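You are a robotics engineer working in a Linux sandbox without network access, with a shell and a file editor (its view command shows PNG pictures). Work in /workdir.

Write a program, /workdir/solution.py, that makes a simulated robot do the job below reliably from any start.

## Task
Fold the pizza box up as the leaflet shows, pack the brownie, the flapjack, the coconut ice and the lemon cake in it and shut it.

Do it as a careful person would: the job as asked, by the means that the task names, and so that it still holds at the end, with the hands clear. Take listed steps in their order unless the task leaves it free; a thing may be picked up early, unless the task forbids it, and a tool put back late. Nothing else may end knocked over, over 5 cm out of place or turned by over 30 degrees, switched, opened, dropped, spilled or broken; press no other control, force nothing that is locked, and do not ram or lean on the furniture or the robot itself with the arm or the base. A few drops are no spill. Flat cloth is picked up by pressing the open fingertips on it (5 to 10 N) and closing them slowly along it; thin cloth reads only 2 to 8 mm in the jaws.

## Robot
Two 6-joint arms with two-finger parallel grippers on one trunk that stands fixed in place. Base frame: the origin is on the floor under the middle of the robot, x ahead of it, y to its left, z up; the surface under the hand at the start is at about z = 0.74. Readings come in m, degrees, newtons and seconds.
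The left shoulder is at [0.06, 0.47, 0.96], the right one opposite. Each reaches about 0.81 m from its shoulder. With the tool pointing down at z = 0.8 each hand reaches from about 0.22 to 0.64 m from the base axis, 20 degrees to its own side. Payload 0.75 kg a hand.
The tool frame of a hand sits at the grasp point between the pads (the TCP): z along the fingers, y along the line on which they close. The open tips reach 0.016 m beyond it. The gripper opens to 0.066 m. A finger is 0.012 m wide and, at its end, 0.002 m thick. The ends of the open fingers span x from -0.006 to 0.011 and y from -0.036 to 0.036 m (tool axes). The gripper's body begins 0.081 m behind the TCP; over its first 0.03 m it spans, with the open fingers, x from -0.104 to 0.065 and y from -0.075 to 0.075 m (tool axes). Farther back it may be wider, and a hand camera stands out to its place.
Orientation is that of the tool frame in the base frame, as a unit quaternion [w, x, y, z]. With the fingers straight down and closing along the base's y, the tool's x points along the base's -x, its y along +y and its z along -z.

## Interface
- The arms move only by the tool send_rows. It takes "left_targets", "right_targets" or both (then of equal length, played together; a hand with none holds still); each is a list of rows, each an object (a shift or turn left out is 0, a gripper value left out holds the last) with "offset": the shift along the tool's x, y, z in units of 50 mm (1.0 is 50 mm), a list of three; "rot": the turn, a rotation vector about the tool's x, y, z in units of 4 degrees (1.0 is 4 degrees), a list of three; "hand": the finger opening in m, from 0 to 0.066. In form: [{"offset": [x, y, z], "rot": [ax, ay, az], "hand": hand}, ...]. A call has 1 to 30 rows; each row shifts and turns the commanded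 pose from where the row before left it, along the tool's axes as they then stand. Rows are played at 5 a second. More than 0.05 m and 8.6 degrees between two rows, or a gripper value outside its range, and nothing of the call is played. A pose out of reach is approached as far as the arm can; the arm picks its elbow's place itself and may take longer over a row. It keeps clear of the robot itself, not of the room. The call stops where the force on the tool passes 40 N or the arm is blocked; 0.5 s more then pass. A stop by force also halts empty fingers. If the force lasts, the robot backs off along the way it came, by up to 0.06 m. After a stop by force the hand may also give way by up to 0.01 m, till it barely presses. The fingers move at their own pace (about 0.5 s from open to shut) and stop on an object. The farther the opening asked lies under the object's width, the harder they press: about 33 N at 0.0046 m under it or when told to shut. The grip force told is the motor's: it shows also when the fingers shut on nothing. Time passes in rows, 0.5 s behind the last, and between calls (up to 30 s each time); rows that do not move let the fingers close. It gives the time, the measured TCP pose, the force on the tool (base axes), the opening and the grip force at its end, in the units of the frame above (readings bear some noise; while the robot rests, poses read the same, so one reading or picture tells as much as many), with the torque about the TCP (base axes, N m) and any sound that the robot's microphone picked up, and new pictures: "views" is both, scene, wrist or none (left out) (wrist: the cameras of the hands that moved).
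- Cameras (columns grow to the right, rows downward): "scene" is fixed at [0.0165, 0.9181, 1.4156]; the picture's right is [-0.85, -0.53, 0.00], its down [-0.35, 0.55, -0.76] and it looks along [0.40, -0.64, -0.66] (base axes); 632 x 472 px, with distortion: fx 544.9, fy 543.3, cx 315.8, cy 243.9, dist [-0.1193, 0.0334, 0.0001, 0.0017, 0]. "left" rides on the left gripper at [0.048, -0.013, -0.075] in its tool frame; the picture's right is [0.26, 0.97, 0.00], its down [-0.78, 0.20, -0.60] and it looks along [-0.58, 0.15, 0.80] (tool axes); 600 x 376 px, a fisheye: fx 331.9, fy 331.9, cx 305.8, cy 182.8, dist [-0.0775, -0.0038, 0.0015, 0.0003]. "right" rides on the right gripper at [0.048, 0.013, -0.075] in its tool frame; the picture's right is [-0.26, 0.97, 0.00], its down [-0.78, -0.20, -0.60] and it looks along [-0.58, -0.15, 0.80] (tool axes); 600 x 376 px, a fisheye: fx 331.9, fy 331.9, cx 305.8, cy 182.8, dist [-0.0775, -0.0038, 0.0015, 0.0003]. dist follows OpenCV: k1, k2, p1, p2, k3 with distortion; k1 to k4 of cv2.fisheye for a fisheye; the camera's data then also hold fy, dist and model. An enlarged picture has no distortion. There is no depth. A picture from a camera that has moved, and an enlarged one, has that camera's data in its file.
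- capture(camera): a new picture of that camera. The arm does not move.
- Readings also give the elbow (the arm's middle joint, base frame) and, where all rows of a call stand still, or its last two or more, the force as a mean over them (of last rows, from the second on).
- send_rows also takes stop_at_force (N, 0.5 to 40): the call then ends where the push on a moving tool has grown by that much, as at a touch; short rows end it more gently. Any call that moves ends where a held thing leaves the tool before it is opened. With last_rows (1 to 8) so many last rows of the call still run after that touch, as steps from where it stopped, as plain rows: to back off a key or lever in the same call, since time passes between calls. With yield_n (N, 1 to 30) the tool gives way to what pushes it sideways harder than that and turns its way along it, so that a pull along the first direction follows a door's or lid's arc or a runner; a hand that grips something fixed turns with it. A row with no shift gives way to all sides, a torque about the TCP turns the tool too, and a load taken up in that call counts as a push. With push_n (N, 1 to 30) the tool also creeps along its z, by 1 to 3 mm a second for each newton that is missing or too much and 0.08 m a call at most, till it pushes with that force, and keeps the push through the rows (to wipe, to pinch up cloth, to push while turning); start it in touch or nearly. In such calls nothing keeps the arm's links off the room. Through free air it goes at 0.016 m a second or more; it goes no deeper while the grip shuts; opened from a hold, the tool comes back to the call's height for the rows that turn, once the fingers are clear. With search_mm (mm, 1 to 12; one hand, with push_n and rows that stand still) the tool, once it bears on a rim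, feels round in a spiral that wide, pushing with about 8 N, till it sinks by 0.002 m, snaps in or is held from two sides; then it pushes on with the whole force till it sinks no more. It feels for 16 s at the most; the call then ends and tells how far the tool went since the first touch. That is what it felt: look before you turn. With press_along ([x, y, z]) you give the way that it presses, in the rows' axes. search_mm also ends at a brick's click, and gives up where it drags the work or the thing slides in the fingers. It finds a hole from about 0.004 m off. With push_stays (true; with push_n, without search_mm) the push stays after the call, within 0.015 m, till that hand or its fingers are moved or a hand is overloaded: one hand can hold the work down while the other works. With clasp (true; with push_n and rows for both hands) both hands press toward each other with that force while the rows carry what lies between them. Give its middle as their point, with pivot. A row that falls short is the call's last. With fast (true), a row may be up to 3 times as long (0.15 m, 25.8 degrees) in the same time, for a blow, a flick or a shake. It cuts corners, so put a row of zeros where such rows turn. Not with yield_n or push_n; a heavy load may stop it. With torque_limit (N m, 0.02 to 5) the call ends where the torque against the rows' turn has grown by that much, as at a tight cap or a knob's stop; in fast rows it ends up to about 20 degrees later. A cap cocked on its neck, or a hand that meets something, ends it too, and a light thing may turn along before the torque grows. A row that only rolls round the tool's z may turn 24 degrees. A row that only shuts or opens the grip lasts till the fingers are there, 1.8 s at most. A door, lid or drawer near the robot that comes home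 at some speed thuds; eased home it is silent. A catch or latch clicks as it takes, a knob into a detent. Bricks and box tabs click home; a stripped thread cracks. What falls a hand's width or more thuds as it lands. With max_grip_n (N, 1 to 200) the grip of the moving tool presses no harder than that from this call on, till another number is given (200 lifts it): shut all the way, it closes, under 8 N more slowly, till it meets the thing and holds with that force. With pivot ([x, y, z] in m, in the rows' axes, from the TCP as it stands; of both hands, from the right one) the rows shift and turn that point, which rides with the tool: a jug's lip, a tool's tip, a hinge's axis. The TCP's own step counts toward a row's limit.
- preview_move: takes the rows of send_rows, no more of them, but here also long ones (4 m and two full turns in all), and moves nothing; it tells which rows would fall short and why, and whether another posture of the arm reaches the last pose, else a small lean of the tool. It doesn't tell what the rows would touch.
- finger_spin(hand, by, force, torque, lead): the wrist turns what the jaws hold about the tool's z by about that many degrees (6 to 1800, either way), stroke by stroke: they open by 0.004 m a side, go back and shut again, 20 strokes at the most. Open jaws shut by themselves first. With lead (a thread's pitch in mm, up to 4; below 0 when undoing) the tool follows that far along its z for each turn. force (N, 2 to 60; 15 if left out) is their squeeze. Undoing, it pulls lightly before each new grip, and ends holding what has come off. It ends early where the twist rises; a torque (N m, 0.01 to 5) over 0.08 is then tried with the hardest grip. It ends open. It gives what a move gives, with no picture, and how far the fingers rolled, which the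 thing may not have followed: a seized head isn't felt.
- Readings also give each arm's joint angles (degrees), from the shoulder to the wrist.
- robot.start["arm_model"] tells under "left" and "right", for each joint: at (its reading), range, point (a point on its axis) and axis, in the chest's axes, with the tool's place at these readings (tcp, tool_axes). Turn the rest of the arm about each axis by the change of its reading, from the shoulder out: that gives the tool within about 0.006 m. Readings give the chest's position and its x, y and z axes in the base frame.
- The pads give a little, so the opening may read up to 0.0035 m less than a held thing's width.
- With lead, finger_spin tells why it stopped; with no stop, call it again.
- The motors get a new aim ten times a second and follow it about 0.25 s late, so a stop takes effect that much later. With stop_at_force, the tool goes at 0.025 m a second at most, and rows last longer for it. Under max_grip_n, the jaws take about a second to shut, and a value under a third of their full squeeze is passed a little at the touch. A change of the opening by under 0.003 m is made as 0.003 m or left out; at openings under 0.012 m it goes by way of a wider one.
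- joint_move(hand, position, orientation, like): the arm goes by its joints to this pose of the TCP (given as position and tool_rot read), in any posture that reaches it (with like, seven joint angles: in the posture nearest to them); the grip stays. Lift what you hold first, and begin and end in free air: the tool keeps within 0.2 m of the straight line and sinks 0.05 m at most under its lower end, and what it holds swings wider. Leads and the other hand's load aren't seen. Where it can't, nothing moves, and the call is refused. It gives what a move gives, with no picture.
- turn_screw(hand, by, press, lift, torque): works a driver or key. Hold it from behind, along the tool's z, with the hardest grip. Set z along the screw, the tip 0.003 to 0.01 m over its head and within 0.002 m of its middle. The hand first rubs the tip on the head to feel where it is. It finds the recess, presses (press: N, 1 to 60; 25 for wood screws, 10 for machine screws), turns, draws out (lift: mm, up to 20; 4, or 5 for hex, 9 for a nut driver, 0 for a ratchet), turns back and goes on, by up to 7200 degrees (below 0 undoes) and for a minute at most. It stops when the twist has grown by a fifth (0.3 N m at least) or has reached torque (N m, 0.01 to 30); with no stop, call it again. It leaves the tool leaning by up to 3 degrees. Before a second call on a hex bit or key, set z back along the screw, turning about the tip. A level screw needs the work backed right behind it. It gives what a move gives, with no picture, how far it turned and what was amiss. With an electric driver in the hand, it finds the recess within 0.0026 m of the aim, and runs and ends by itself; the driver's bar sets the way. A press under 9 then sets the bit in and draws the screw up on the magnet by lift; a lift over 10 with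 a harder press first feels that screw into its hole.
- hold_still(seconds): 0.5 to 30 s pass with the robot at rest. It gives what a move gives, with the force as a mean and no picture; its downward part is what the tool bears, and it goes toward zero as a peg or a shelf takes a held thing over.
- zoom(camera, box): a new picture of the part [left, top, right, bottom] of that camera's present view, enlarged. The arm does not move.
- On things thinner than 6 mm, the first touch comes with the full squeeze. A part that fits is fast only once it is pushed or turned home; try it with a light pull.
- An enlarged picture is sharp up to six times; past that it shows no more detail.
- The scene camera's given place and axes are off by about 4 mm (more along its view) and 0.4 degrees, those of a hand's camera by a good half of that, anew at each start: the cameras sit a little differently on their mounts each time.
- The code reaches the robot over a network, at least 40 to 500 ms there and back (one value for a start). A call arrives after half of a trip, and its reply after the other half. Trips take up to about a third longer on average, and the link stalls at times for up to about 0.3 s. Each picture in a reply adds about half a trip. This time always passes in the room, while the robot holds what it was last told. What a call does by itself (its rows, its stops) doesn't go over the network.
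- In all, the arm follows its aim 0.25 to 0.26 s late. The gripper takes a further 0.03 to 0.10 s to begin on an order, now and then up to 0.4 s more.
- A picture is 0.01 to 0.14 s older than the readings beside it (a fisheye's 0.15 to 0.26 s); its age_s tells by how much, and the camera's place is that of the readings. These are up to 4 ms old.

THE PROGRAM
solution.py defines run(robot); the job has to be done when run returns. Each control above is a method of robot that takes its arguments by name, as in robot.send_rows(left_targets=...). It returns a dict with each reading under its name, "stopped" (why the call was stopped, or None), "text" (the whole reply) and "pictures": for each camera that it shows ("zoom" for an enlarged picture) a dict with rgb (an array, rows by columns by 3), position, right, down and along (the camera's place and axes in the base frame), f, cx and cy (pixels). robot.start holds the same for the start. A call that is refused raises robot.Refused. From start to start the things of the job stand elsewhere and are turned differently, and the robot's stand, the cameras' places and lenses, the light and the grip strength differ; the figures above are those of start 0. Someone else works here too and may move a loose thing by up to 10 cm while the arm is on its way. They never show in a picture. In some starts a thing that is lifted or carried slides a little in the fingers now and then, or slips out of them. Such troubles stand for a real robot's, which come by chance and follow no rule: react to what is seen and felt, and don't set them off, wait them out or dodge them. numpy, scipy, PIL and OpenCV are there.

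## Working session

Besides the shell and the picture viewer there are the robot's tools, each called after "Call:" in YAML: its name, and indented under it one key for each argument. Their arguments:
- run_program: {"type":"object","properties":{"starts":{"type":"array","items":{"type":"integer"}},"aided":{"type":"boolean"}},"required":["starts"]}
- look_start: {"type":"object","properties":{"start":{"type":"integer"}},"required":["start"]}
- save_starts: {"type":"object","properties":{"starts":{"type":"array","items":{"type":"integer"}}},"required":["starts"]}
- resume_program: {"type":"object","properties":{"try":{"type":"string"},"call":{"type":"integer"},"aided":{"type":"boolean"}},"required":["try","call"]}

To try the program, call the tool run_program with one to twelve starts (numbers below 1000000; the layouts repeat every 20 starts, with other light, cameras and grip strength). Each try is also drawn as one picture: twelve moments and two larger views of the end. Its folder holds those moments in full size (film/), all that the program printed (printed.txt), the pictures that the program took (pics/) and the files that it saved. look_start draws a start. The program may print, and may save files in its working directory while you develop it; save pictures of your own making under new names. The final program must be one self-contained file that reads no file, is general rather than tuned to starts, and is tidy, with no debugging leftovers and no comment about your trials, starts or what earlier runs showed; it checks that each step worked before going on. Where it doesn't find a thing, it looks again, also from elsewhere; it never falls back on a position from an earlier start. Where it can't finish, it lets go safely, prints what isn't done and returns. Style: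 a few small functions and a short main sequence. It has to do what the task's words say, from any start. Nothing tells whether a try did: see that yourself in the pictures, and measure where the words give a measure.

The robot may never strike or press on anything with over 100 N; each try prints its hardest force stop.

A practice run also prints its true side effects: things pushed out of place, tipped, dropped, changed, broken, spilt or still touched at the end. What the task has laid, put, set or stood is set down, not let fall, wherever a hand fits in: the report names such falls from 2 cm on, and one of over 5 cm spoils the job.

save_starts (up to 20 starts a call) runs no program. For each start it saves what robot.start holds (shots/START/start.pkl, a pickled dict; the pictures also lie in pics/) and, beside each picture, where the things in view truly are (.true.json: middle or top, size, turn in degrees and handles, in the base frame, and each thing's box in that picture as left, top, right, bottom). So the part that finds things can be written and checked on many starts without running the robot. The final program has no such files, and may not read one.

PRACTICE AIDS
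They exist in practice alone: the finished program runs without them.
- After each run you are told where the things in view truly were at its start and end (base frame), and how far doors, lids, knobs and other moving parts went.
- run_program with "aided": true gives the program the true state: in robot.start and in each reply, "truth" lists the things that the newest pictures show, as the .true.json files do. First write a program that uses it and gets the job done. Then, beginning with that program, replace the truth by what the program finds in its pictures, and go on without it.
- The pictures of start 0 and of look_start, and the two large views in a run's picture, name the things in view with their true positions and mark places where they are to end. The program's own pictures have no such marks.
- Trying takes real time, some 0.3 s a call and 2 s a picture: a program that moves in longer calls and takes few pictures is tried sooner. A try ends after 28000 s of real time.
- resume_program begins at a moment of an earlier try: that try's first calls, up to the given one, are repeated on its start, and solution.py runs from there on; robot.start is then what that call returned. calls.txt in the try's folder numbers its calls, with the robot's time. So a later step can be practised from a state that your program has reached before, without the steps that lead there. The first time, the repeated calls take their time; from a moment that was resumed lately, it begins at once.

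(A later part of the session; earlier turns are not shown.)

View /workdir/tmp/a.png

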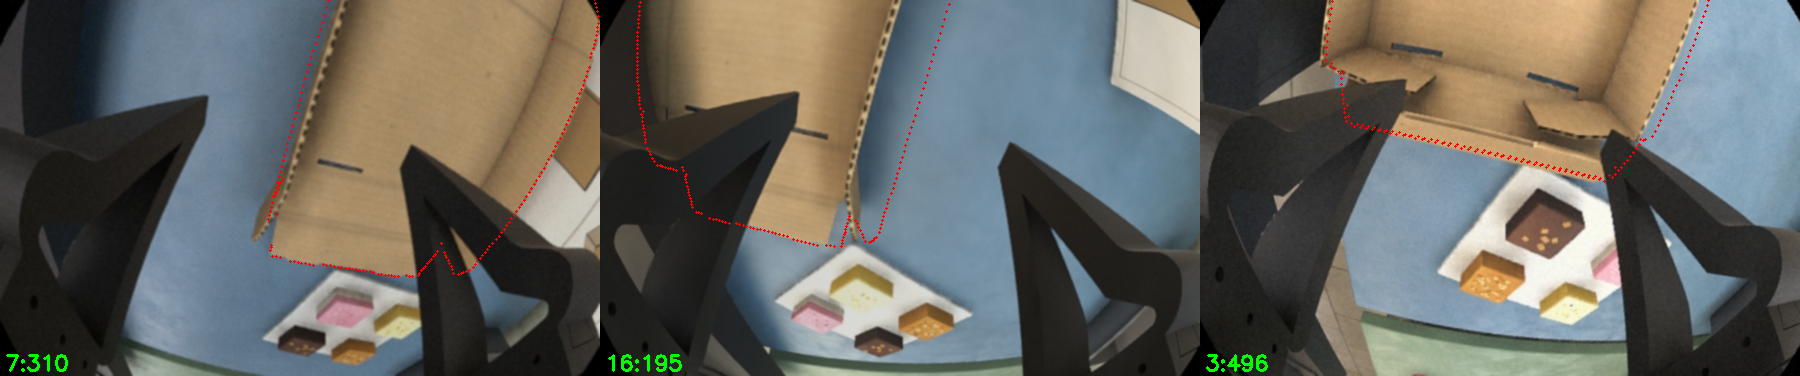

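Call:
run_program:
  starts: [3,7,12,15,16,1,9,10,13,18]
  aided: true

```text
start 3: the program ran to its end; ended at 1104 s after 595 calls; force stops 2, the hardest at 40 N; side effects: none; picture: runs/063_start3/film.png
truly, at the start (base frame, m): pizza box middle [0.483, 0.297, 0.741], turned 21.0 degrees; brownie middle [0.426, -0.058, 0.759], turned 72.0 degrees; pizza box inside top [0.482, 0.298, 0.743], turned 21.0 degrees; flapjack middle [0.399, -0.14, 0.759], turned 73.0 degrees; coconut ice middle [0.521, -0.089, 0.759], turned 76.0 degrees; lemon cake middle [0.495, -0.171, 0.759], turned 72.0 degrees; square cake slab middle [0.46, -0.115, 0.744], turned 72.0 degrees; pizza box left front ear middle [0.419, 0.148, 0.741], turned to -0.0 degrees (shut 90.0, open 0.0); pizza box left side middle [0.378, 0.258, 0.741], turned to 0.0 degrees (shut 90.0, open 0.0); pizza box front wall middle [0.524, 0.187, 0.741], turned to -0.0 degrees (shut 90.0, open 0.0); pizza box wall top middle [0.534, 0.16, 0.741], turned to -0.0 degrees (shut 90.0, open 0.0); pizza box inner wall middle [0.544, 0.133, 0.741], turned to 0.0 degrees (shut 90.0, open 0.0); pizza box left back ear middle [0.337, 0.367, 0.741], turned to 0.0 degrees (shut 90.0, open 0.0); pizza box back wall middle [0.442, 0.407, 0.741], turned to -0.0 degrees (shut 90.0, open 0.0); pizza box right front ear middle [0.629, 0.226, 0.741], turned to -0.0 degrees (shut 90.0, open 0.0)
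truly, at the end (base frame, m): pizza box middle [0.355, 0.15, 0.741], turned 0.0 degrees; brownie middle [0.426, -0.058, 0.759], turned 72.0 degrees; pizza box inside top [0.355, 0.152, 0.743], turned 0.0 degrees; flapjack middle [0.399, -0.14, 0.759], turned 73.0 degrees; coconut ice middle [0.521, -0.089, 0.759], turned 76.0 degrees; lemon cake middle [0.495, -0.171, 0.759], turned 72.0 degrees; pizza box left lid wing middle [0.254, 0.383, 0.742], turned to 0.2 degrees (shut 90.0, open 0.0); pizza box lid middle [0.356, 0.379, 0.741], turned to 0.0 degrees (shut 90.0, open 0.0); pizza box lid flap middle [0.356, 0.487, 0.742], turned to 0.4 degrees (shut 90.0, open 0.0); pizza box back wall middle [0.355, 0.267, 0.741], turned to -0.0 degrees (shut 90.0, open 0.0); pizza box right lid wing middle [0.458, 0.382, 0.742], turned to 0.1 degrees (shut 90.0, open 0.0); pizza box right back ear middle [0.417, 0.234, 0.771], turned to 97.4 degrees (shut 90.0, open 0.0); feeding bottle middle [0.54, -0.58, 0.793], turned -90.0 degrees; pizza box left side middle [0.264, 0.151, 0.767], turned to 80.4 degrees (shut 90.0, open 0.0); pizza box right side middle [0.445, 0.15, 0.767], turned to 81.4 degrees (shut 90.0, open 0.0); square cake slab middle [0.46, -0.115, 0.744], turned 72.0 degrees
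truly, parts that move: pizza box left front ear turns from 90 (shut) to 0 (open) degrees: -0 at the start, -2.3 to 142.1 on the way, 76.3 at the end; pizza box left side turns from 90 (shut) to 0 (open) degrees: 0 at the start, 0 to 134.6 on the way, 80.4 at the end; pizza box front wall turns from 90 (shut) to 0 (open) degrees: -0 at the start, -3.4 to 94.1 on the way, 17.8 at the end; pizza box wall top turns from 90 (shut) to 0 (open) degrees: -0 at the start, -0.3 to 61 on the way, 27 at the end; pizza box inner wall turns from 90 (shut) to 0 (open) degrees: 0 at the start, -0.1 to 143.8 on the way, 64 at the end; pizza box left back ear turns from 90 (shut) to 0 (open) degrees: 0 at the start, -2 to 163 on the way, 96.8 at the end; pizza box back wall turns from 90 (shut) to 0 (open) degrees: -0 at the start, -0.8 to 2.1 on the way, -0 at the end; pizza box right front ear turns from 90 (shut) to 0 (open) degrees: -0 at the start, -10.7 to 141.1 on the way, 62.4 at the end

start 7: the program ran to its end; ended at 502 s after 360 calls; force stops 2, the hardest at 40 N; side effects: none; picture: runs/063_start7/film.png
truly, at the start (base frame, m): pizza box middle [0.322, 0.216, 0.741], turned 16.0 degrees; brownie middle [0.452, -0.176, 0.759], turned 170.0 degrees; pizza box inside top [0.321, 0.218, 0.743], turned 16.0 degrees; flapjack middle [0.537, -0.19, 0.759], turned 172.0 degrees; coconut ice middle [0.468, -0.078, 0.759], turned 174.0 degrees; lemon cake middle [0.553, -0.092, 0.759], turned 171.0 degrees; pizza box front wall middle [0.354, 0.104, 0.741], turned to -0.0 degrees (shut 90.0, open 0.0); pizza box left side middle [0.214, 0.185, 0.741], turned to 0.0 degrees (shut 90.0, open 0.0); pizza box wall top middle [0.362, 0.076,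 0.741], turned to -0.0 degrees (shut 90.0, open 0.0); pizza box left front ear middle [0.247, 0.072, 0.741], turned to -0.0 degrees (shut 90.0, open 0.0); pizza box inner wall middle [0.37, 0.049, 0.741], turned to 0.0 degrees (shut 90.0, open 0.0); pizza box right side middle [0.429, 0.248, 0.741], turned to 0.0 degrees (shut 90.0, open 0.0); pizza box right front ear middle [0.462, 0.135, 0.741], turned to -0.0 degrees (shut 90.0, open 0.0); pizza box back wall middle [0.289, 0.329, 0.741], turned to -0.0 degrees (shut 90.0, open 0.0); pizza box left back ear middle [0.181, 0.297, 0.741], turned to 0.0 degrees (shut 90.0, open 0.0); pizza box right back ear middle [0.397, 0.36, 0.741], turned to 0.0 degrees (shut 90.0, open 0.0)
truly, at the end (base frame, m): pizza box middle [0.35, 0.164, 0.741], turned 9.0 degrees; brownie middle [0.452, -0.177, 0.759], turned 170.0 degrees; pizza box inside top [0.35, 0.166, 0.743], turned 9.0 degrees; flapjack middle [0.537, -0.191, 0.759], turned 172.0 degrees; coconut ice middle [0.468, -0.079, 0.759], turned 174.0 degrees; lemon cake middle [0.553, -0.092, 0.759], turned 171.0 degrees; pizza box lid middle [0.313, 0.391, 0.741], turned to -0.0 degrees (shut 90.0, open 0.0); pizza box left lid wing middle [0.212, 0.377, 0.742], turned to 0.1 degrees (shut 90.0, open 0.0); pizza box lid flap middle [0.295, 0.497, 0.742], turned to 0.0 degrees (shut 90.0, open 0.0); pizza box right lid wing middle [0.413, 0.411, 0.742], turned to 0.1 degrees (shut 90.0, open 0.0); pizza box back wall middle [0.331, 0.28, 0.741], turned to 0.0 degrees (shut 90.0, open 0.0); pizza box left back ear middle [0.222, 0.262, 0.749], turned to 0.4 degrees (shut 90.0, open 0.0); pizza box right back ear middle [0.42, 0.294, 0.767], turned to -0.4 degrees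 (shut 90.0, open 0.0); feeding bottle middle [0.44, -0.68, 0.793], turned -90.0 degrees; pizza box left side middle [0.24, 0.146, 0.749], turned to 17.1 degrees (shut 90.0, open 0.0); pizza box right side middle [0.439, 0.179, 0.767], turned to 81.6 degrees (shut 90.0, open 0.0)
truly, parts that move: pizza box front wall turns from 90 (shut) to 0 (open) degrees: -0 at the start, -0 to 1.3 on the way, 0.1 at the end; pizza box left side turns from 90 (shut) to 0 (open) degrees: 0 at the start, 0 to 42 on the way, 17.1 at the end; pizza box wall top turns from 90 (shut) to 0 (open) degrees: -0 at the start, -0 to 1 on the way, 0.7 at the end; pizza box left front ear turns from 90 (shut) to 0 (open) degrees: -0 at the start, -0 to 0.3 on the way, 0.2 at the end; pizza box inner wall turns from 90 (shut) to 0 (open) degrees: 0 at the start, 0 to 0.9 on the way, 0.7 at the end; pizza box right side turns from 90 (shut) to 0 (open) degrees: 0 at the start, 0 to 138.4 on the way, 81.6 at the end; pizza box right front ear turns from 90 (shut) to 0 (open) degrees: -0 at the start, -8 to -0 on the way, -0.5 at the end; pizza box back wall turns from 90 (shut) to 0 (open) degrees: -0 at the start, -0.1 to 0.2 on the way, 0 at the end

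start 12: the program ran to its end; ended at 710 s after 361 calls; force stops 1, the hardest at 40 N; side effects: none; picture: runs/063_start12/film.png
truly, at the start (base frame, m): pizza box middle [0.294, 0.282, 0.741], turned 30.0 degrees; brownie middle [0.269, -0.095, 0.759], turned 129.0 degrees; pizza box inside top [0.293, 0.284, 0.743], turned 30.0 degrees; flapjack middle [0.324, -0.161, 0.759], turned 131.0 degrees; coconut ice middle [0.346, -0.031, 0.759], turned 133.0 degrees; lemon cake middle [0.401, -0.097, 0.759], turned 130.0 degrees; square cake slab middle [0.335, -0.096, 0.744], turned 130.0 degrees; pizza box right front ear middle [0.45, 0.237, 0.741], turned to -0.0 degrees (shut 90.0, open 0.0); pizza box front wall middle [0.353, 0.181, 0.741], turned to -0.0 degrees (shut 90.0, open 0.0); pizza box right side middle [0.391, 0.338, 0.741], turned to -0.0 degrees (shut 90.0, open 0.0); pizza box wall top middle [0.367, 0.156, 0.741], turned to -0.0 degrees (shut 90.0, open 0.0); pizza box inner wall middle [0.382, 0.131, 0.741], turned to -0.0 degrees (shut 90.0, open 0.0); pizza box left front ear middle [0.256, 0.124, 0.741], turned to -0.0 degrees (shut 90.0, open 0.0); pizza box left side middle [0.197, 0.226, 0.741], turned to 0.0 degrees (shut 90.0, open 0.0); pizza box right back ear middle [0.332, 0.439, 0.741], turned to 0.0 degrees (shut 90.0, open 0.0); pizza box back wall middle [0.235, 0.383, 0.741], turned to -0.0 degrees (shut 90.0, open 0.0)
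truly, at the end (base frame, m): pizza box middle [0.333, 0.261, 0.742], turned -16.0 degrees; brownie middle [0.269, -0.095, 0.759], turned 129.0 degrees; pizza box inside top [0.333, 0.262, 0.743], turned -16.0 degrees; flapjack middle [0.324, -0.161, 0.759], turned 131.0 degrees; coconut ice middle [0.346, -0.031, 0.759], turned 133.0 degrees; lemon cake middle [0.401, -0.097, 0.759], turned 130.0 degrees; pizza box left back ear middle [0.297, 0.359, 0.771], turned to 97.8 degrees (shut 90.0, open 0.0); pizza box left side middle [0.246, 0.286, 0.767], turned to 81.3 degrees (shut 90.0, open 0.0); feeding bottle middle [0.44, -0.58, 0.793], turned -90.0 degrees; pizza box back wall middle [0.366, 0.373, 0.741], turned to 0.1 degrees (shut 90.0, open 0.0); pizza box right back ear middle [0.416, 0.324, 0.771], turned to 98.1 degrees (shut 90.0, open 0.0); pizza box left lid wing middle [0.3, 0.512, 0.742], turned to 0.1 degrees (shut 90.0, open 0.0); pizza box lid middle [0.397, 0.481, 0.741], turned to -0.0 degrees (shut 90.0, open 0.0); pizza box right side middle [0.419, 0.235, 0.767], turned to 82.1 degrees (shut 90.0, open 0.0); feeding bottle middle [0.44, -0.67, 0.793], turned -110.0 degrees; pizza box left front ear middle [0.213, 0.173, 0.767], turned to -0.9 degrees (shut 90.0, open 0.0)
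truly, parts that move: pizza box right front ear turns from 90 (shut) to 0 (open) degrees: -0 at the start, -4.8 to -0 on the way, -1 at the end; pizza box front wall turns from 90 (shut) to 0 (open) degrees: -0 at the start, -1.7 to 0.4 on the way, -0.5 at the end; pizza box right side turns from 90 (shut) to 0 (open) degrees: -0 at the start, -0 to 137.9 on the way, 82.1 at the end; pizza box wall top turns from 90 (shut) to 0 (open) degrees: -0 at the start, -0.2 to 0.4 on the way, 0.2 at the end; pizza box inner wall turns from 90 (shut) to 0 (open) degrees: -0 at the start, -0 to 1 on the way, 0.1 at the end; pizza box left front ear turns from 90 (shut) to 0 (open) degrees: -0 at the start, -5 to 0.3 on the way, -0.9 at the end; pizza box left side turns from 90 (shut) to 0 (open) degrees: 0 at the start, 0 to 137 on the way, 81.3 at the end; pizza box right back ear turns from 90 (shut) to 0 (open) degrees: 0 at the start, -4.8 to 163.3 on the way, 98.1 at the end

start 15: the program ran to its end; ended at 645 s after 368 calls; force stops 0; side effects: none; picture: runs/063_start15/film.png
truly, at the start (base frame, m): pizza box middle [0.295, 0.323, 0.741], turned -2.0 degrees; brownie middle [0.407, -0.15, 0.759], turned -137.0 degrees; pizza box inside top [0.295, 0.325, 0.743], turned -2.0 degrees; flapjack middle [0.469, -0.091, 0.759], turned -136.0 degrees; coconut ice middle [0.338, -0.077, 0.759], turned -133.0 degrees; lemon cake middle [0.401, -0.018, 0.759], turned -136.0 degrees; leaflet middle [0.628, 0.344, 0.873], turned -98.0 degrees; pizza box right side middle [0.407, 0.32, 0.741], turned to 0.0 degrees (shut 90.0, open 0.0); square cake slab middle [0.404, -0.084, 0.744], turned -137.0 degrees; pizza box right back ear middle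 [0.41, 0.437, 0.741], turned to 0.0 degrees (shut 90.0, open 0.0); pizza box right front ear middle [0.404, 0.203, 0.741], turned to -0.0 degrees (shut 90.0, open 0.0); pizza box back wall middle [0.298, 0.44, 0.741], turned to -0.0 degrees (shut 90.0, open 0.0); pizza box front wall middle [0.292, 0.206, 0.741], turned to -0.0 degrees (shut 90.0, open 0.0); pizza box right lid wing middle [0.403, 0.553, 0.741], turned to 0.0 degrees (shut 90.0, open 0.0); pizza box inner wall middle [0.29, 0.149, 0.741], turned to 0.0 degrees (shut 90.0, open 0.0); pizza box wall top middle [0.291, 0.177, 0.741], turned to -0.0 degrees (shut 90.0, open 0.0)
truly, at the end (base frame, m): pizza box middle [0.327, 0.218, 0.742], turned -16.0 degrees; brownie middle [0.407, -0.152, 0.759], turned -136.0 degrees; pizza box inside top [0.327, 0.22, 0.743], turned -16.0 degrees; flapjack middle [0.468, -0.092, 0.759], turned -134.0 degrees; coconut ice middle [0.337, -0.08, 0.759], turned -132.0 degrees; lemon cake middle [0.398, -0.02, 0.759], turned -136.0 degrees; pizza box left back ear middle [0.291, 0.316, 0.77], turned to 97.9 degrees (shut 90.0, open 0.0); pizza box left lid wing middle [0.294, 0.47, 0.742], turned to 0.0 degrees (shut 90.0, open 0.0); feeding bottle middle [0.44, -0.58, 0.793], turned -90.0 degrees; pizza box back wall middle [0.359, 0.331, 0.742], turned to -0.0 degrees (shut 90.0, open 0.0); pizza box lid middle [0.391, 0.438, 0.741], turned to 0.0 degrees (shut 90.0, open 0.0); pizza box left side middle [0.24, 0.243, 0.767], turned to 82.8 degrees (shut 90.0, open 0.0); pizza box right back ear middle [0.411, 0.281, 0.772], turned to 98.1 degrees (shut 90.0, open 0.0); pizza box lid flap middle [0.42, 0.541, 0.742], turned to 0.0 degrees (shut 90.0, open 0.0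); feeding bottle middle [0.44, -0.67, 0.793], turned -110.0 degrees; pizza box right lid wing middle [0.489, 0.413, 0.742], turned to 0.1 degrees (shut 90.0, open 0.0)
truly, parts that move: pizza box right side turns from 90 (shut) to 0 (open) degrees: 0 at the start, 0 to 134.7 on the way, 79.7 at the end; pizza box right back ear turns from 90 (shut) to 0 (open) degrees: 0 at the start, -1.2 to 163.7 on the way, 98.1 at the end; pizza box right front ear turns from 90 (shut) to 0 (open) degrees: -0 at the start, -1.2 to -0 on the way, -0.9 at the end; pizza box back wall turns from 90 (shut) to 0 (open) degrees: -0 at the start, -0.7 to 0.4 on the way, -0 at the end; pizza box front wall turns from 90 (shut) to 0 (open) degrees: -0 at the start, -1.6 to 0.4 on the way, 0 at the end; pizza box right lid wing turns from 90 (shut) to 0 (open) degrees: 0 at the start, 0 to 0.1 on the way, 0.1 at the end; pizza box inner wall turns from 90 (shut) to 0 (open) degrees: 0 at the start, 0 to 0.9 on the way, 0 at the end; pizza box wall top turns from 90 (shut) to 0 (open) degrees: -0 at the start, -0.2 to 0.3 on the way, -0 at the end

start 16: the program ran to its end; ended at 533 s after 359 calls; force stops 0; side effects: none; picture: runs/063_start16/film.png
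truly, at the start (base frame, m): pizza box middle [0.255, 0.065, 0.741], turned -6.0 degrees; brownie middle [0.355, -0.319, 0.759], turned -131.0 degrees; pizza box inside top [0.255, 0.067, 0.743], turned -6.0 degrees; flapjack middle [0.411, -0.254, 0.759], turned -130.0 degrees; coconut ice middle [0.279, -0.254, 0.759], turned -127.0 degrees; lemon cake middle [0.336, -0.188, 0.759], turned -131.0 degrees; pizza box right side middle [0.366, 0.053, 0.741], turned to 0.0 degrees (shut 90.0, open 0.0); pizza box right front ear middle [0.354, -0.063, 0.741], turned to -0.0 degrees (shut 90.0, open 0.0); pizza box front wall middle [0.242, -0.051, 0.741], turned to -0.0 degrees (shut 90.0, open 0.0); pizza box right back ear middle [0.379, 0.169, 0.741], turned to 0.0 degrees (shut 90.0, open 0.0); pizza box wall top middle [0.239, -0.08, 0.741], turned to -0.0 degrees (shut 90.0, open 0.0); pizza box inner wall middle [0.236, -0.108, 0.741], turned to 0.0 degrees (shut 90.0, open 0.0); pizza box back wall middle [0.267, 0.182, 0.741], turned to -0.0 degrees (shut 90.0, open 0.0); pizza box left side middle [0.143, 0.078, 0.741], turned to -0.0 degrees (shut 90.0, open 0.0); square cake slab middle [0.345, -0.254, 0.744], turned -131.0 degrees; pizza box left back ear middle [0.156, 0.194, 0.741], turned to 0.0 degrees (shut 90.0, open 0.0)
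truly, at the end (base frame, m): pizza box middle [0.365, 0.149, 0.741], turned 8.0 degrees; brownie middle [0.356, -0.321, 0.759], turned -132.0 degrees; pizza box inside top [0.365, 0.15, 0.743], turned 8.0 degrees; flapjack middle [0.413, -0.256, 0.759], turned -130.0 degrees; coconut ice middle [0.281, -0.254, 0.759], turned -128.0 degrees; lemon cake middle [0.337, -0.19, 0.759], turned -131.0 degrees; square cake slab middle [0.347, -0.255, 0.744], turned -131.0 degrees; pizza box lid middle [0.335, 0.376, 0.742], turned to -0.0 degrees (shut 90.0, open 0.0); pizza box left lid wing middle [0.234, 0.366, 0.742], turned to 0.1 degrees (shut 90.0, open 0.0); pizza box lid flap middle [0.321, 0.482, 0.742], turned to 0.0 degrees (shut 90.0, open 0.0); pizza box right lid wing middle [0.436, 0.393, 0.742], turned to 0.2 degrees (shut 90.0, open 0.0); pizza box back wall middle [0.35, 0.265, 0.742], turned to 0.0 degrees (shut 90.0, open 0.0); pizza box left back ear middle [0.239, 0.25, 0.742], turned to 0.3 degrees (shut 90.0, open 0.0); pizza box right back ear middle [0.443, 0.276, 0.767], turned to -10.6 degrees (shut 90.0, open 0.0); leaflet middle [0.597, 0.265, 0.873], turned -83.0 degrees; feeding bottle middle [0.44, -0.73, 0.793], turned -90.0 degrees
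truly, parts that move: pizza box right side turns from 90 (shut) to 0 (open) degrees: 0 at the start, 0 to 145 on the way, 86.4 at the end; pizza box right front ear turns from 90 (shut) to 0 (open) degrees: -0 at the start, -24.5 to -0 on the way, -10.6 at the end; pizza box front wall turns from 90 (shut) to 0 (open) degrees: -0 at the start, -0 to 1.1 on the way, 0.2 at the end; pizza box right back ear turns from 90 (shut) to 0 (open) degrees: 0 at the start, -24.5 to 0 on the way, -10.6 at the end; pizza box wall top turns from 90 (shut) to 0 (open) degrees: -0 at the start, -0 to 1.1 on the way, 0.7 at the end; pizza box inner wall turns from 90 (shut) to 0 (open) degrees: 0 at the start, 0 to 1 on the way, 0.7 at the end; pizza box back wall turns from 90 (shut) to 0 (open) degrees: -0 at the start, -0.4 to 0.4 on the way, 0 at the end; pizza box left side turns from 90 (shut) to 0 (open) degrees: -0 at the start, -0 to 0.6 on the way, 0.5 at the end

start 1: the program ran to its end; ended at 1722 s after 812 calls; force stops 3, the hardest at 40 N; side effects: none; picture: runs/063_start1/film.png
truly, at the start (base frame, m): pizza box middle [0.352, 0.281, 0.741], turned -17.0 degrees; brownie middle [0.522, -0.01, 0.759], turned 0.0 degrees; pizza box inside top [0.353, 0.283, 0.743], turned -17.0 degrees; flapjack middle [0.436, -0.011, 0.759], turned 2.0 degrees; coconut ice middle [0.523, -0.11, 0.759], turned 4.0 degrees; lemon cake middle [0.437, -0.111, 0.759], turned 1.0 degrees; square cake slab middle [0.48, -0.061, 0.744], turned 1.0 degrees; pizza box right back ear middle [0.493, 0.361, 0.741], turned to 0.0 degrees (shut 90.0, open 0.0); pizza box back wall middle [0.386, 0.393, 0.741], turned to -0.0 degrees (shut 90.0, open 0.0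); pizza box right side middle [0.46, 0.249, 0.741], turned to 0.0 degrees (shut 90.0, open 0.0); leaflet middle [0.671, 0.273, 0.873], turned -89.0 degrees; pizza box right lid wing middle [0.517, 0.475, 0.741], turned to 0.0 degrees (shut 90.0, open 0.0); pizza box inner wall middle [0.302, 0.114, 0.741], turned to 0.0 degrees (shut 90.0, open 0.0); pizza box lid middle [0.418, 0.501, 0.741], turned to 0.0 degrees (shut 90.0, open 0.0); pizza box wall top middle [0.31, 0.141, 0.741], turned to -0.0 degrees (shut 90.0, open 0.0); pizza box right front ear middle [0.426, 0.136, 0.741], turned to -0.0 degrees (shut 90.0, open 0.0)
truly, at the end (base frame, m): pizza box middle [0.35, 0.137, 0.742], turned 13.0 degrees; brownie middle [0.522, -0.01, 0.759], turned 0.0 degrees; pizza box inside top [0.35, 0.139, 0.743], turned 13.0 degrees; flapjack middle [0.435, -0.018, 0.759], turned 11.0 degrees; coconut ice middle [0.523, -0.11, 0.759], turned 4.0 degrees; lemon cake middle [0.437, -0.111, 0.759], turned 1.0 degrees; pizza box right lid wing middle [0.378, 0.382, 0.761], turned to 87.5 degrees (shut 90.0, open 0.0); pizza box lid flap middle [0.274, 0.465, 0.742], turned to 0.3 degrees (shut 90.0, open 0.0); pizza box lid middle [0.298, 0.36, 0.741], turned to 0.0 degrees (shut 90.0, open 0.0); feeding bottle middle [0.44, -0.58, 0.793], turned -90.0 degrees; pizza box left lid wing middle [0.198, 0.34, 0.742], turned to 0.6 degrees (shut 90.0, open 0.0); pizza box left back ear middle [0.27, 0.205, 0.771], turned to 96.8 degrees (shut 90.0, open 0.0); pizza box back wall middle [0.324, 0.251, 0.742], turned to -0.0 degrees (shut 90.0, open 0.0); pizza box right back ear middle [0.392, 0.233, 0.771], turned to 97.3 degrees (shut 90.0, open 0.0); feeding bottle middle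 [0.44, -0.67, 0.793], turned -110.0 degrees; pizza box left side middle [0.262, 0.116, 0.767], turned to 81.3 degrees (shut 90.0, open 0.0)
truly, parts that move: pizza box right back ear turns from 90 (shut) to 0 (open) degrees: 0 at the start, -2.4 to 163.6 on the way, 97.3 at the end; pizza box back wall turns from 90 (shut) to 0 (open) degrees: -0 at the start, -0.5 to 1.7 on the way, -0 at the end; pizza box right side turns from 90 (shut) to 0 (open) degrees: 0 at the start, 0 to 135.5 on the way, 81.6 at the end; pizza box right lid wing turns from 90 (shut) to 0 (open) degrees: 0 at the start, 0 to 157.5 on the way, 87.5 at the end; pizza box inner wall turns from 90 (shut) to 0 (open) degrees: 0 at the start, 0 to 145.7 on the way, 79.7 at the end; pizza box lid turns from 90 (shut) to 0 (open) degrees: 0 at the start, 0 to 0.4 on the way, 0 at the end; pizza box wall top turns from 90 (shut) to 0 (open) degrees: -0 at the start, -0.4 to 61.8 on the way, 31.1 at the end; pizza box right front ear turns from 90 (shut) to 0 (open) degrees: -0 at the start, -5.4 to 140.4 on the way, 81.9 at the end

start 9: the program ran to its end; ended at 1058 s after 596 calls; force stops 1, the hardest at 40 N; side effects: none; picture: runs/063_start9/film.png
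truly, at the start (base frame, m): pizza box middle [0.35, 0.13, 0.741], turned -1.0 degrees; brownie middle [0.331, -0.233, 0.759], turned 129.0 degrees; pizza box inside top [0.35, 0.132, 0.743], turned -1.0 degrees; flapjack middle [0.385, -0.299, 0.759], turned 130.0 degrees; coconut ice middle [0.408, -0.169, 0.759], turned 133.0 degrees; lemon cake middle [0.463, -0.236, 0.759], turned 130.0 degrees; pizza box front wall middle [0.347, 0.013, 0.741], turned to -0.0 degrees (shut 90.0, open 0.0); pizza box wall top middle [0.346, -0.016, 0.741], turned to -0.0 degrees (shut 90.0, open 0.0); pizza box inner wall middle [0.346, -0.045, 0.741], turned to 0.0 degrees (shut 90.0, open 0.0); pizza box left side middle [0.238, 0.133, 0.741], turned to 0.0 degrees (shut 90.0, open 0.0); pizza box left front ear middle [0.235, 0.015, 0.741], turned to -0.0 degrees (shut 90.0, open 0.0); pizza box right side middle [0.462, 0.127, 0.741], turned to 0.0 degrees (shut 90.0, open 0.0); pizza box right front ear middle [0.459, 0.01, 0.741], turned to -0.0 degrees (shut 90.0, open 0.0); square cake slab middle [0.397, -0.234, 0.744], turned 129.0 degrees; pizza box back wall middle [0.352, 0.247, 0.741], turned to -0.0 degrees (shut 90.0, open 0.0); pizza box left back ear middle [0.24, 0.249, 0.741], turned to 0.0 degrees (shut 90.0, open 0.0)
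truly, at the end (base frame, m): pizza box middle [0.351, 0.213, 0.741], turned 0.0 degrees; brownie middle [0.331, -0.233, 0.759], turned 129.0 degrees; flapjack middle [0.385, -0.299, 0.759], turned 130.0 degrees; coconut ice middle [0.408, -0.169, 0.759], turned 133.0 degrees; lemon cake middle [0.463, -0.236, 0.759], turned 130.0 degrees; pizza box left back ear middle [0.289, 0.297, 0.77], turned to 97.0 degrees (shut 90.0, open 0.0); pizza box left lid wing middle [0.247, 0.444, 0.742], turned to 0.1 degrees (shut 90.0, open 0.0); pizza box lid middle [0.349, 0.442, 0.741], turned to -0.0 degrees (shut 90.0, open 0.0); pizza box back wall middle [0.35, 0.33, 0.741], turned to -0.0 degrees (shut 90.0, open 0.0); square cake slab middle [0.397, -0.234, 0.744], turned 129.0 degrees; pizza box right back ear middle [0.415, 0.298, 0.773], turned to 97.2 degrees (shut 90.0, open 0.0); pizza box lid flap middle [0.348, 0.549, 0.742], turned to 0.1 degrees (shut 90.0, open 0.0); pizza box left side middle [0.261, 0.212, 0.767], turned to 83.5 degrees (shut 90.0, open 0.0); pizza box right lid wing middle [0.451, 0.446, 0.742], turned to 0.1 degrees (shut 90.0, open 0.0); feeding bottle middle [0.44, -0.68, 0.793], turned -90.0 degrees; pizza box right side middle [0.444, 0.213, 0.766], turned to 75.4 degrees (shut 90.0, open 0.0)
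truly, parts that move: pizza box front wall turns from 90 (shut) to 0 (open) degrees: -0 at the start, -1.8 to 89.9 on the way, 16.7 at the end; pizza box wall top turns from 90 (shut) to 0 (open) degrees: -0 at the start, -2.3 to 16.5 on the way, 2.7 at the end; pizza box inner wall turns from 90 (shut) to 0 (open) degrees: 0 at the start, -0.1 to 154.5 on the way, 81 at the end; pizza box left side turns from 90 (shut) to 0 (open) degrees: 0 at the start, 0 to 140 on the way, 83.5 at the end; pizza box left front ear turns from 90 (shut) to 0 (open) degrees: -0 at the start, -11.1 to 141.6 on the way, 80.4 at the end; pizza box right side turns from 90 (shut) to 0 (open) degrees: 0 at the start, 0 to 135.3 on the way, 75.4 at the end; pizza box right front ear turns from 90 (shut) to 0 (open) degrees: -0 at the start, -3 to 140.8 on the way, 57.4 at the end; pizza box back wall turns from 90 (shut) to 0 (open) degrees: -0 at the start, -2.8 to 1.8 on the way, -0 at the end

start 10: the program ran to its end; ended at 437 s after 305 calls; force stops 5, the hardest at 42 N; side effects: none; picture: runs/063_start10/film.png
truly, at the start (base frame, m): pizza box middle [0.377, 0.117, 0.741], turned 21.0 degrees; brownie middle [0.372, -0.147, 0.759], turned 108.0 degrees; pizza box inside top [0.376, 0.118, 0.743], turned 21.0 degrees; flapjack middle [0.4, -0.228, 0.759], turned 110.0 degrees; coconut ice middle [0.467, -0.115, 0.759], turned 112.0 degrees; lemon cake middle [0.495, -0.197, 0.759], turned 109.0 degrees; pizza box right side middle [0.482, 0.157, 0.741], turned to 0.0 degrees (shut 90.0, open 0.0); pizza box back wall middle [0.335, 0.226, 0.741], turned to -0.0 degrees (shut 90.0, open 0.0); pizza box right back ear middle [0.439, 0.266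, 0.741], turned to 0.0 degrees (shut 90.0, open 0.0); pizza box left side middle [0.273, 0.076, 0.741], turned to 0.0 degrees (shut 90.0, open 0.0); pizza box front wall middle [0.42, 0.007, 0.741], turned to -0.0 degrees (shut 90.0, open 0.0); square cake slab middle [0.434, -0.172, 0.744], turned 108.0 degrees; pizza box left back ear middle [0.23, 0.185, 0.741], turned to 0.0 degrees (shut 90.0, open 0.0); pizza box right front ear middle [0.524, 0.048, 0.741], turned to -0.0 degrees (shut 90.0, open 0.0); pizza box wall top middle [0.43, -0.02, 0.741], turned to -0.0 degrees (shut 90.0, open 0.0); pizza box left front ear middle [0.315, -0.034, 0.741], turned to -0.0 degrees (shut 90.0, open 0.0)
truly, at the end (base frame, m): pizza box middle [0.247, 0.015, 0.741], turned 30.0 degrees; brownie middle [0.384, -0.183, 0.759], turned 116.0 degrees; pizza box inside top [0.246, 0.016, 0.743], turned 30.0 degrees; flapjack middle [0.422, -0.259, 0.759], turned 117.0 degrees; coconut ice middle [0.471, -0.139, 0.759], turned 122.0 degrees; lemon cake middle [0.51, -0.215, 0.759], turned 118.0 degrees; pizza box right lid wing middle [0.217, 0.267, 0.742], turned to 0.3 degrees (shut 90.0, open 0.0); square cake slab middle [0.448, -0.201, 0.744], turned 117.0 degrees; pizza box left front ear middle [0.21, -0.143, 0.742], turned to 0.3 degrees (shut 90.0, open 0.0); pizza box inner wall middle [0.335, -0.136, 0.743], turned to 0.2 degrees (shut 90.0, open 0.0); feeding bottle middle [0.44, -0.68, 0.793], turned -90.0 degrees; pizza box right back ear middle [0.285, 0.172, 0.742], turned to 0.6 degrees (shut 90.0, open 0.0); pizza box wall top middle [0.321, -0.111, 0.742], turned to 0.2 degrees (shut 90.0, open 0.0); pizza box lid middle [0.131, 0.212, 0.742], turned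 to -0.1 degrees (shut 90.0, open 0.0); pizza box front wall middle [0.306, -0.087, 0.742], turned to 0.6 degrees (shut 90.0, open 0.0); pizza box back wall middle [0.188, 0.116, 0.742], turned to 0.1 degrees (shut 90.0, open 0.0)
truly, parts that move: pizza box right side turns from 90 (shut) to 0 (open) degrees: 0 at the start, 0 to 11.3 on the way, 0.8 at the end; pizza box back wall turns from 90 (shut) to 0 (open) degrees: -0 at the start, -0 to 0.2 on the way, 0.1 at the end; pizza box right back ear turns from 90 (shut) to 0 (open) degrees: 0 at the start, 0 to 1 on the way, 0.6 at the end; pizza box left side turns from 90 (shut) to 0 (open) degrees: 0 at the start, 0 to 0.4 on the way, 0.4 at the end; pizza box front wall turns from 90 (shut) to 0 (open) degrees: -0 at the start, -0 to 2.1 on the way, 0.6 at the end; pizza box left back ear turns from 90 (shut) to 0 (open) degrees: 0 at the start, -0.1 to 0.5 on the way, -0.1 at the end; pizza box right front ear turns from 90 (shut) to 0 (open) degrees: -0 at the start, -0 to 0.6 on the way, 0.5 at the end; pizza box wall top turns from 90 (shut) to 0 (open) degrees: -0 at the start, -0 to 1.6 on the way, 0.2 at the end

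start 13: the program ran to its end; ended at 655 s after 294 calls; force stops 0; side effects: none; picture: runs/063_start13/film.png
truly, at the start (base frame, m): pizza box middle [0.369, 0.204, 0.741], turned -5.0 degrees; brownie middle [0.419, -0.168, 0.759], turned -9.0 degrees; pizza box inside top [0.369, 0.206, 0.743], turned -5.0 degrees; flapjack middle [0.334, -0.155, 0.759], turned -8.0 degrees; coconut ice middle [0.403, -0.267, 0.759], turned -6.0 degrees; lemon cake middle [0.318, -0.253, 0.759], turned -9.0 degrees; square cake slab middle [0.369, -0.211, 0.744], turned -9.0 degrees; pizza box front wall middle [0.359, 0.087, 0.741], turned to -0.0 degrees (shut 90.0, open 0.0); pizza box left side middle [0.257, 0.214, 0.741], turned to 0.0 degrees (shut 90.0, open 0.0); pizza box left front ear middle [0.247, 0.097, 0.741], turned to -0.0 degrees (shut 90.0, open 0.0); pizza box wall top middle [0.357, 0.058, 0.741], turned to -0.0 degrees (shut 90.0, open 0.0); pizza box inner wall middle [0.354, 0.03, 0.741], turned to 0.0 degrees (shut 90.0, open 0.0); pizza box right side middle [0.481, 0.194, 0.741], turned to 0.0 degrees (shut 90.0, open 0.0); pizza box right front ear middle [0.471, 0.077, 0.741], turned to -0.0 degrees (shut 90.0, open 0.0); pizza box back wall middle [0.379, 0.321, 0.741], turned to -0.0 degrees (shut 90.0, open 0.0); pizza box left back ear middle [0.268, 0.33, 0.741], turned to 0.0 degrees (shut 90.0, open 0.0)
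truly, at the end (base frame, m): pizza box middle [0.413, 0.153, 0.742], turned -4.0 degrees; brownie middle [0.419, -0.168, 0.759], turned -9.0 degrees; pizza box inside top [0.413, 0.155, 0.743], turned -4.0 degrees; flapjack middle [0.334, -0.155, 0.759], turned -8.0 degrees; coconut ice middle [0.403, -0.267, 0.759], turned -6.0 degrees; lemon cake middle [0.318, -0.253, 0.759], turned -9.0 degrees; pizza box left lid wing middle [0.329, 0.393, 0.742], turned to 0.1 degrees (shut 90.0, open 0.0); pizza box left back ear middle [0.358, 0.242, 0.77], turned to 97.9 degrees (shut 90.0, open 0.0); square cake slab middle [0.369, -0.211, 0.744], turned -9.0 degrees; pizza box lid middle [0.431, 0.382, 0.741], turned to 0.1 degrees (shut 90.0, open 0.0); pizza box lid flap middle [0.439, 0.489, 0.742], turned to 0.1 degrees (shut 90.0, open 0.0); pizza box back wall middle [0.422, 0.27, 0.742], turned to 0.1 degrees (shut 90.0, open 0.0); pizza box left side middle [0.324, 0.16, 0.767], turned to 82.8 degrees (shut 90.0, open 0.0); pizza box right back ear middle [0.482, 0.232, 0.771], turned to 97.8 degrees (shut 90.0, open 0.0); pizza box right lid wing middle [0.532, 0.377, 0.742], turned to 0.0 degrees (shut 90.0, open 0.0); feeding bottle middle [0.49, -0.68, 0.793], turned -90.0 degrees
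truly, parts that move: pizza box front wall turns from 90 (shut) to 0 (open) degrees: -0 at the start, -2 to 0.3 on the way, -0.8 at the end; pizza box left side turns from 90 (shut) to 0 (open) degrees: 0 at the start, 0 to 141.2 on the way, 82.8 at the end; pizza box left front ear turns from 90 (shut) to 0 (open) degrees: -0 at the start, -12.8 to 141.7 on the way, 81.5 at the end; pizza box wall top turns from 90 (shut) to 0 (open) degrees: -0 at the start, -0.2 to 0.7 on the way, 0.5 at the end; pizza box inner wall turns from 90 (shut) to 0 (open) degrees: 0 at the start, 0 to 1.4 on the way, 0.3 at the end; pizza box right side turns from 90 (shut) to 0 (open) degrees: 0 at the start, 0 to 136 on the way, 81 at the end; pizza box right front ear turns from 90 (shut) to 0 (open) degrees: -0 at the start, -3 to -0 on the way, -1 at the end; pizza box back wall turns from 90 (shut) to 0 (open) degrees: -0 at the start, -0.9 to 0.2 on the way, 0.1 at the end

start 18: the program ran to its end; ended at 1029 s after 607 calls; force stops 0; side effects: none; picture: runs/063_start18/film.png
truly, at the start (base frame, m): pizza box middle [0.392, 0.191, 0.741], turned 3.0 degrees; brownie middle [0.499, -0.299, 0.759], turned -117.0 degrees; pizza box inside top [0.392, 0.192, 0.743], turned 3.0 degrees; flapjack middle [0.537, -0.222, 0.759], turned -115.0 degrees; coconut ice middle [0.409, -0.255, 0.759], turned -113.0 degrees; lemon cake middle [0.448, -0.178, 0.759], turned -116.0 degrees; pizza box left front ear middle [0.285, 0.068, 0.741], turned to -0.0 degrees (shut 90.0, open 0.0); square cake slab middle [0.473, -0.238, 0.744], turned -116.0 degrees; pizza box front wall middle [0.397, 0.074, 0.741], turned to -0.0 degrees (shut 90.0, open 0.0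); pizza box wall top middle [0.398, 0.045, 0.741], turned to -0.0 degrees (shut 90.0, open 0.0); pizza box left side middle [0.28, 0.186, 0.741], turned to 0.0 degrees (shut 90.0, open 0.0); pizza box inner wall middle [0.399, 0.016, 0.741], turned to 0.0 degrees (shut 90.0, open 0.0); pizza box right front ear middle [0.509, 0.078, 0.741], turned to -0.0 degrees (shut 90.0, open 0.0); pizza box left back ear middle [0.275, 0.302, 0.741], turned to 0.0 degrees (shut 90.0, open 0.0); pizza box right side middle [0.504, 0.196, 0.741], turned to 0.0 degrees (shut 90.0, open 0.0); pizza box back wall middle [0.386, 0.308, 0.741], turned to -0.0 degrees (shut 90.0, open 0.0)
truly, at the end (base frame, m): pizza box middle [0.359, 0.149, 0.741], turned 0.0 degrees; brownie middle [0.499, -0.299, 0.759], turned -117.0 degrees; pizza box inside top [0.359, 0.15, 0.743], turned 0.0 degrees; flapjack middle [0.537, -0.222, 0.759], turned -115.0 degrees; coconut ice middle [0.409, -0.255, 0.759], turned -113.0 degrees; lemon cake middle [0.448, -0.178, 0.759], turned -116.0 degrees; pizza box left lid wing middle [0.256, 0.381, 0.742], turned to 0.1 degrees (shut 90.0, open 0.0); pizza box lid middle [0.358, 0.378, 0.742], turned to -0.0 degrees (shut 90.0, open 0.0); pizza box lid flap middle [0.358, 0.485, 0.742], turned to 0.1 degrees (shut 90.0, open 0.0); pizza box left back ear middle [0.297, 0.233, 0.77], turned to 96.9 degrees (shut 90.0, open 0.0); pizza box back wall middle [0.358, 0.266, 0.742], turned to 0.0 degrees (shut 90.0, open 0.0); pizza box right lid wing middle [0.46, 0.382, 0.742], turned to 0.2 degrees (shut 90.0, open 0.0); pizza box right back ear middle [0.421, 0.234, 0.771], turned to 96.8 degrees (shut 90.0, open 0.0); square cake slab middle [0.473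, -0.238, 0.744], turned -116.0 degrees; pizza box left side middle [0.269, 0.148, 0.767], turned to 83.5 degrees (shut 90.0, open 0.0); pizza box right side middle [0.449, 0.149, 0.767], turned to 81.2 degrees (shut 90.0, open 0.0)
truly, parts that move: pizza box left front ear turns from 90 (shut) to 0 (open) degrees: -0 at the start, -10 to 141.3 on the way, 80 at the end; pizza box front wall turns from 90 (shut) to 0 (open) degrees: -0 at the start, -1.8 to 91.1 on the way, 18.1 at the end; pizza box wall top turns from 90 (shut) to 0 (open) degrees: -0 at the start, -0.1 to 18.5 on the way, 4.9 at the end; pizza box left side turns from 90 (shut) to 0 (open) degrees: 0 at the start, 0 to 139.4 on the way, 83.5 at the end; pizza box inner wall turns from 90 (shut) to 0 (open) degrees: 0 at the start, 0 to 154.7 on the way, 77.8 at the end; pizza box right front ear turns from 90 (shut) to 0 (open) degrees: -0 at the start, -10 to 141.1 on the way, 61.2 at the end; pizza box left back ear turns from 90 (shut) to 0 (open) degrees: 0 at the start, -10 to 163.2 on the way, 96.9 at the end; pizza box right side turns from 90 (shut) to 0 (open) degrees: 0 at the start, 0 to 139.4 on the way, 81.2 at the end
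```

```bash
cd /workdir; ./sum.sh | cut -c1-700
```

```text
#1
 survey: [ 7.1 -5.9 -1. ] cakes 0.48 2,-10 0,-7 1,-6 3,-5 @64
 sides: | [352,281,-17] r19 FS=3 r42 FS=16 r36 r90 FS=32 r143 FS=80 | > [388,252,1] STOP40 r-1 r39 NS=16 r78 e0,-5,0 NS=34 STOPslip r117 NS=73(-4) r139 NS=80 @294
 ears: | nb=98(-5) | fb=98(-7) | nf=82 | ff=81 @391
 front: | r37 [429,253,-7] I=6(+7) > [320,191,-7] r60 I=28(-4) r129 I=82 | r49 F=16 STOP40 r57 F=37 r91 F=51 I=69(+4) @540
 lock_front: > [338,168,9] F=90 T=60(+19) I=120(-20) NS=88 nf=90(-4) FS=88 ff=90 GUARD572 UNSEEN580(23,93) [337,143,7] F=52(+18) T=31(+48) I=80(+20) NS=82(+8) nf=83(+4) ff=82(+6) UNSEEN583(36,190) UNSEEN586(26,134) UNSEEN589(39,231) UNSEEN592(34,113) F=52(+45) I=80(+14) nb=97(-12) ff=82(-11) e6,-35,-1 T=31(+58) I=80(+30) @598
 lid: | UNSEEN601(41,98) T=31(+91) I=80(+55) NS=82(-14) F=52(+67) nf=83(-28) ff=82(+19) r16 nb=97(-18) STOP40 r28 fw=14(-4) ff=82(+13) nb=97(-24) r87 nf=83(-34) fw=42 r157 F=52(+61) fw=88 | UNSEEN698(116,35) I=80(+72) GUARD702 UNSEEN707(95,64) F=52(+55) T=31(+79) I=80(+81) NS=81(-20) nb=97(-31) GUARD711 UNSEEN716(90,68) GUARD720 UNSEEN725(86,73) F=52(+49) T=31(+73) GUARD729 UNSEEN734(86,72) F=52(+43) nb=97(-37) GUARD738 UNSEEN743(91,93) GUARD747 UNSEEN752(88,104) F=52(+11) nf=82(-28) GUARD756 UNSEEN761(89,159) T=31(+67) nb=97(-43) ff=82(-9) GUARD765 UNSEEN770(89,157) GUARD774 UNSEEN779(94,143) I=80(+88) GUARD783 UNSEEN788(93,133) nb=97(-49) ff=82(-15) GUARD792 UNSEEN797(91,133) NS=81(-30) GU
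#3
 survey: [2.2 1.8 0. ] cakes 0.64 4,2 7,2 5,3 7,3 @64
 sides: | [483,297,21] r19 r26 [477,275,30] FS=5 r60 STOPslip FS=28 r138 STOPslip FS=83 | STOP40 r2 STOP40 r3 r40 [497,264,25] NS=12 r67 NS=28 r136 NS=80 @264
 ears: | > [353,199,-8] nb=98(-5) | fb=99(-7) | nf=81 | ff=81 @361
 front: | r37 [379,209,-16] I=6 r58 STOPslip I=27 r130 STOPslip I=80 | r49 F=15 r67 F=25 r95 F=54 I=65(+7) @495
 lock_front: > [351,142,-1] UNSEEN528(74,20) F=90 T=59(+20) I=120(-20) NS=88 nf=90 ff=90 GUARD533 [354,125,-2] e6,-4,0 F=54(-7) T=32(+46) I=80(+20) nf=82(+8) ff=83(+7) > UNSEEN551(99,48) [358,146,-1] T=32(+53) I=79(-10) [368,201,-2] e0,-7,0 F=19 T=27(+62) I=64(-11) NS=80 nf=76(+20) ff=62(+30) > [355,150,0] e-3,-22,0 T=27(+69) nf=76(+13) e-2,-17,0 ff=62(+37) TROUBLE Trouble('the inner wall is not locked')
#7
 survey: [ 7.4 -1.5  0.2] cakes 0.6 8,-2 9,-4 10,-2 9,-2 @64
 sides: | [322,216,16] r25 [318,203,23] FS=5 r60 STOPslip FS=28 r135 FS=82 | > [375,162,16] r25 NS=3 STOP40 r2 NS=6 STOP40 r5 r41 NS=17 room20,-3 >pull [351,163,10] GUARD252 r14 GUARD255 GUARD269 r15 GUARD272 GUARD286 r14 GUARD300 r14 GUARD313 r15 GUARD316 GUARD331 r15 GUARD345 r15 GUARD348 TROUBLE Trouble('the near side panel is not folded')
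#9
 survey: [ 5.  -2.8 -0.3] cakes 0.69 5,-3 5,-3 6,-3 5,-2 @64
 sides: | [350,130,-1] r19 FS=3 r42 FS=17 r80 FS=35 r143 STOPslip FS=79 | > [388,159,1] r19 NS=4 r42 NS=17 > [379,161,-1] r85 NS=33 r133 STOPslip NS=83 @268
 ears: | nb=98(-5) | fb=98 | nf=81 | ff=81 @358
 front: | > [344,189,-1] r37 [357,194,-5] I=9 r61 STOPslip [364,207,-8] I=26 r129 I=79 r168 T=6(-6) I=92(+4) | r49 F=16(-12) STOPslip r64 F=43 STOPslip STOP40 r81 I=75(+4) NS=75 @529
 lock_front: > [348,149,0] NS=84 UNSEEN560(23,97) [352,210,0] F=7(+83) T=9(+70) I=82(+18) nf=80(+10) FS=77(+12) ff=40(+50) GUARD566 UNSEEN574(1,112) F=17(+53) T=3(+76) ff=57(+33) F=17(+80) T=3(+70) ff=57(+18) UNSEEN580(52,55) UNSEEN583(179,64) UNSEEN586(58,48) UNSEEN592(22,96) F=17(+63) TROUBLE Trouble('the box is not to be seen clearly')
#10
 survey: [ 2.3 -0.3  0.7] cakes 0.67 4,1 2,0 3,1 3,1 @64
 sides: | [377,117,21] STOP40 r4 [364,106,22] room20,-1 STOP40 r5 [350,98,24] room20,-3 r9 room20,-11 STOP40 r4 [325,76,29] room20,-16 STOP40 r2 room20,-17 r14 [306,61,28] room18,-20 r19 room17,-25 MOVED square cake slab [0.434, -0.172, 0.744] [0.446, -0.198, 0.744] 116.0 0 r14 [279,39,30] room5,-24 r14 [260,26,31] room-5,-25 r15 room-14,-25 r10 room-15,-25 STOP42 r15 TROUBLE Trouble('the far side panel is not folded')
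#12
 survey: [ 3.  -1.8  0.6] cakes 0.63 5,-3 6,-3 4,-1 5,-1 @64
 sides: | [294,282,30] r19 FS=3 r34 [292,253,44] FS=12 r67 FS=32 STOPslip r123 FS=82 | r19 [305,246,41] STOP40 r5 NS=5 r50 NS=16 r78 [343,252,28] NS=32 r141 NS=81 @261
 ears: | > [333,258,-16] nb=98(-4) | fb=98(-6) | GUARD322 GUARD332 GUARD342 GUARD352 TROUBLE Trouble('the near front ear is not folded in')
#13
 survey: [-3.8  2.8  0.9] cakes 0.56 3,6 0,5 3,5 4,1 @64
 sides: | [369,204,-5] r25 FS=5 r60 FS=29 r144 FS=81 | > [399,154,-1] r39 NS=15 r80 NS=34 r136 NS=82 nf=-4 nb=-3 @210
 ears: | nb=98(-5) | fb=98(-5) | nf=82 | TROUBLE Trouble('the far front ear is not folded in')
#15
 survey: [ 9.  -0.2  0.4] cakes 0.63 11,2 13,3 10,1 11,4 @64
 sides: | [295,323,-2] r19 FS=3 r43 FS=18 r83 FS=39 STOPslip r119 FS=80 | > [386,257,0] r39 NS=15 UNSEEN195(80,18) FS=79(-11) r79 STOPslip UNSEEN222(42,60) NS=29(+10) ff=-1(+9) r144 NS=83 @250
 ears: | > [327,230,-16] nb=98(-4) | fb=98(-7) | GUARD315 GUARD329 GUARD345 GUARD359 TROUBLE Trouble('the near front ear is not folded in')
#16
 survey: [-4.5 -1.8 -0. ] cakes 0.48 -1,-3 -3,0 -3,0 -4,-2 @64
 sides: | [255,65,-6] room-4,14 r19 room-6,10 r42 FS=17 room-17,5 >pull [289,72,-13] e-2,-5,0 r67 STOPslip e-3,-5,1 FS=38(-4) STOPslip r118 FS=75 > [366,149,8] e-1,-5,0 r138 e-1,-5,0 FS=86 ff=-11 fb=-11(+11) | GUARD204 r0 GUARD206 GUARD217 r0 GUARD219 GUARD230 r0 GUARD232 GUARD243 r0 GUARD245 GUARD257 r0 GUARD259 GUARD270 r0 GUARD272 GUARD283 r0 GUARD285 GUARD296 r0 GUARD298 GUARD309 r0 GUARD311 GUARD322 r0 GUARD324 GUARD335 r0 GUARD337 GUARD348 r0 GUARD350 TROUBLE Trouble('the near side panel is not folded')
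#18
 survey: [ 1.  -0.2 -0.6] cakes 0.63 1,1 3,0 3,3 2,2 @64
 sides: | [392,191,3] r19 r21 FS=7 r62 STOPslip FS=27 r135 STOPslip FS=83 | > [412,174,0] r39 NS=14 r68 NS=33 r139 STOPslip NS=83 @238
 ears: | nb=98(-5) | fb=98(-6) | nf=80 | > [367,161,-1] nb=98(-17) ff=80 @335
 front: | r37 I=7(+4) r59 STOPslip I=27 r129 I=79 r169 T=8(-8) I=92(+6) | r49 F=15 r29 STOPslip r38 F=26 STOPslip STOPslip r65 F=40 I=76(+10) r94 F=52 @521
 lock_front: > [353,143,0] [373,153,-1] e-1,-10,1 F=52(+15) I=93(-4) UNSEEN576(1,112) [382,209,-1] F=18(+49) T=5(-5) I=78(+11) ff=61(+21) F=18(+37) I=78(+26) nb=97(-8) UNSEEN582(56,78) nf=80(-9) > [359,149,0] nb=97(-14) TROUBLE Trouble('the inner wall is not locked')
```

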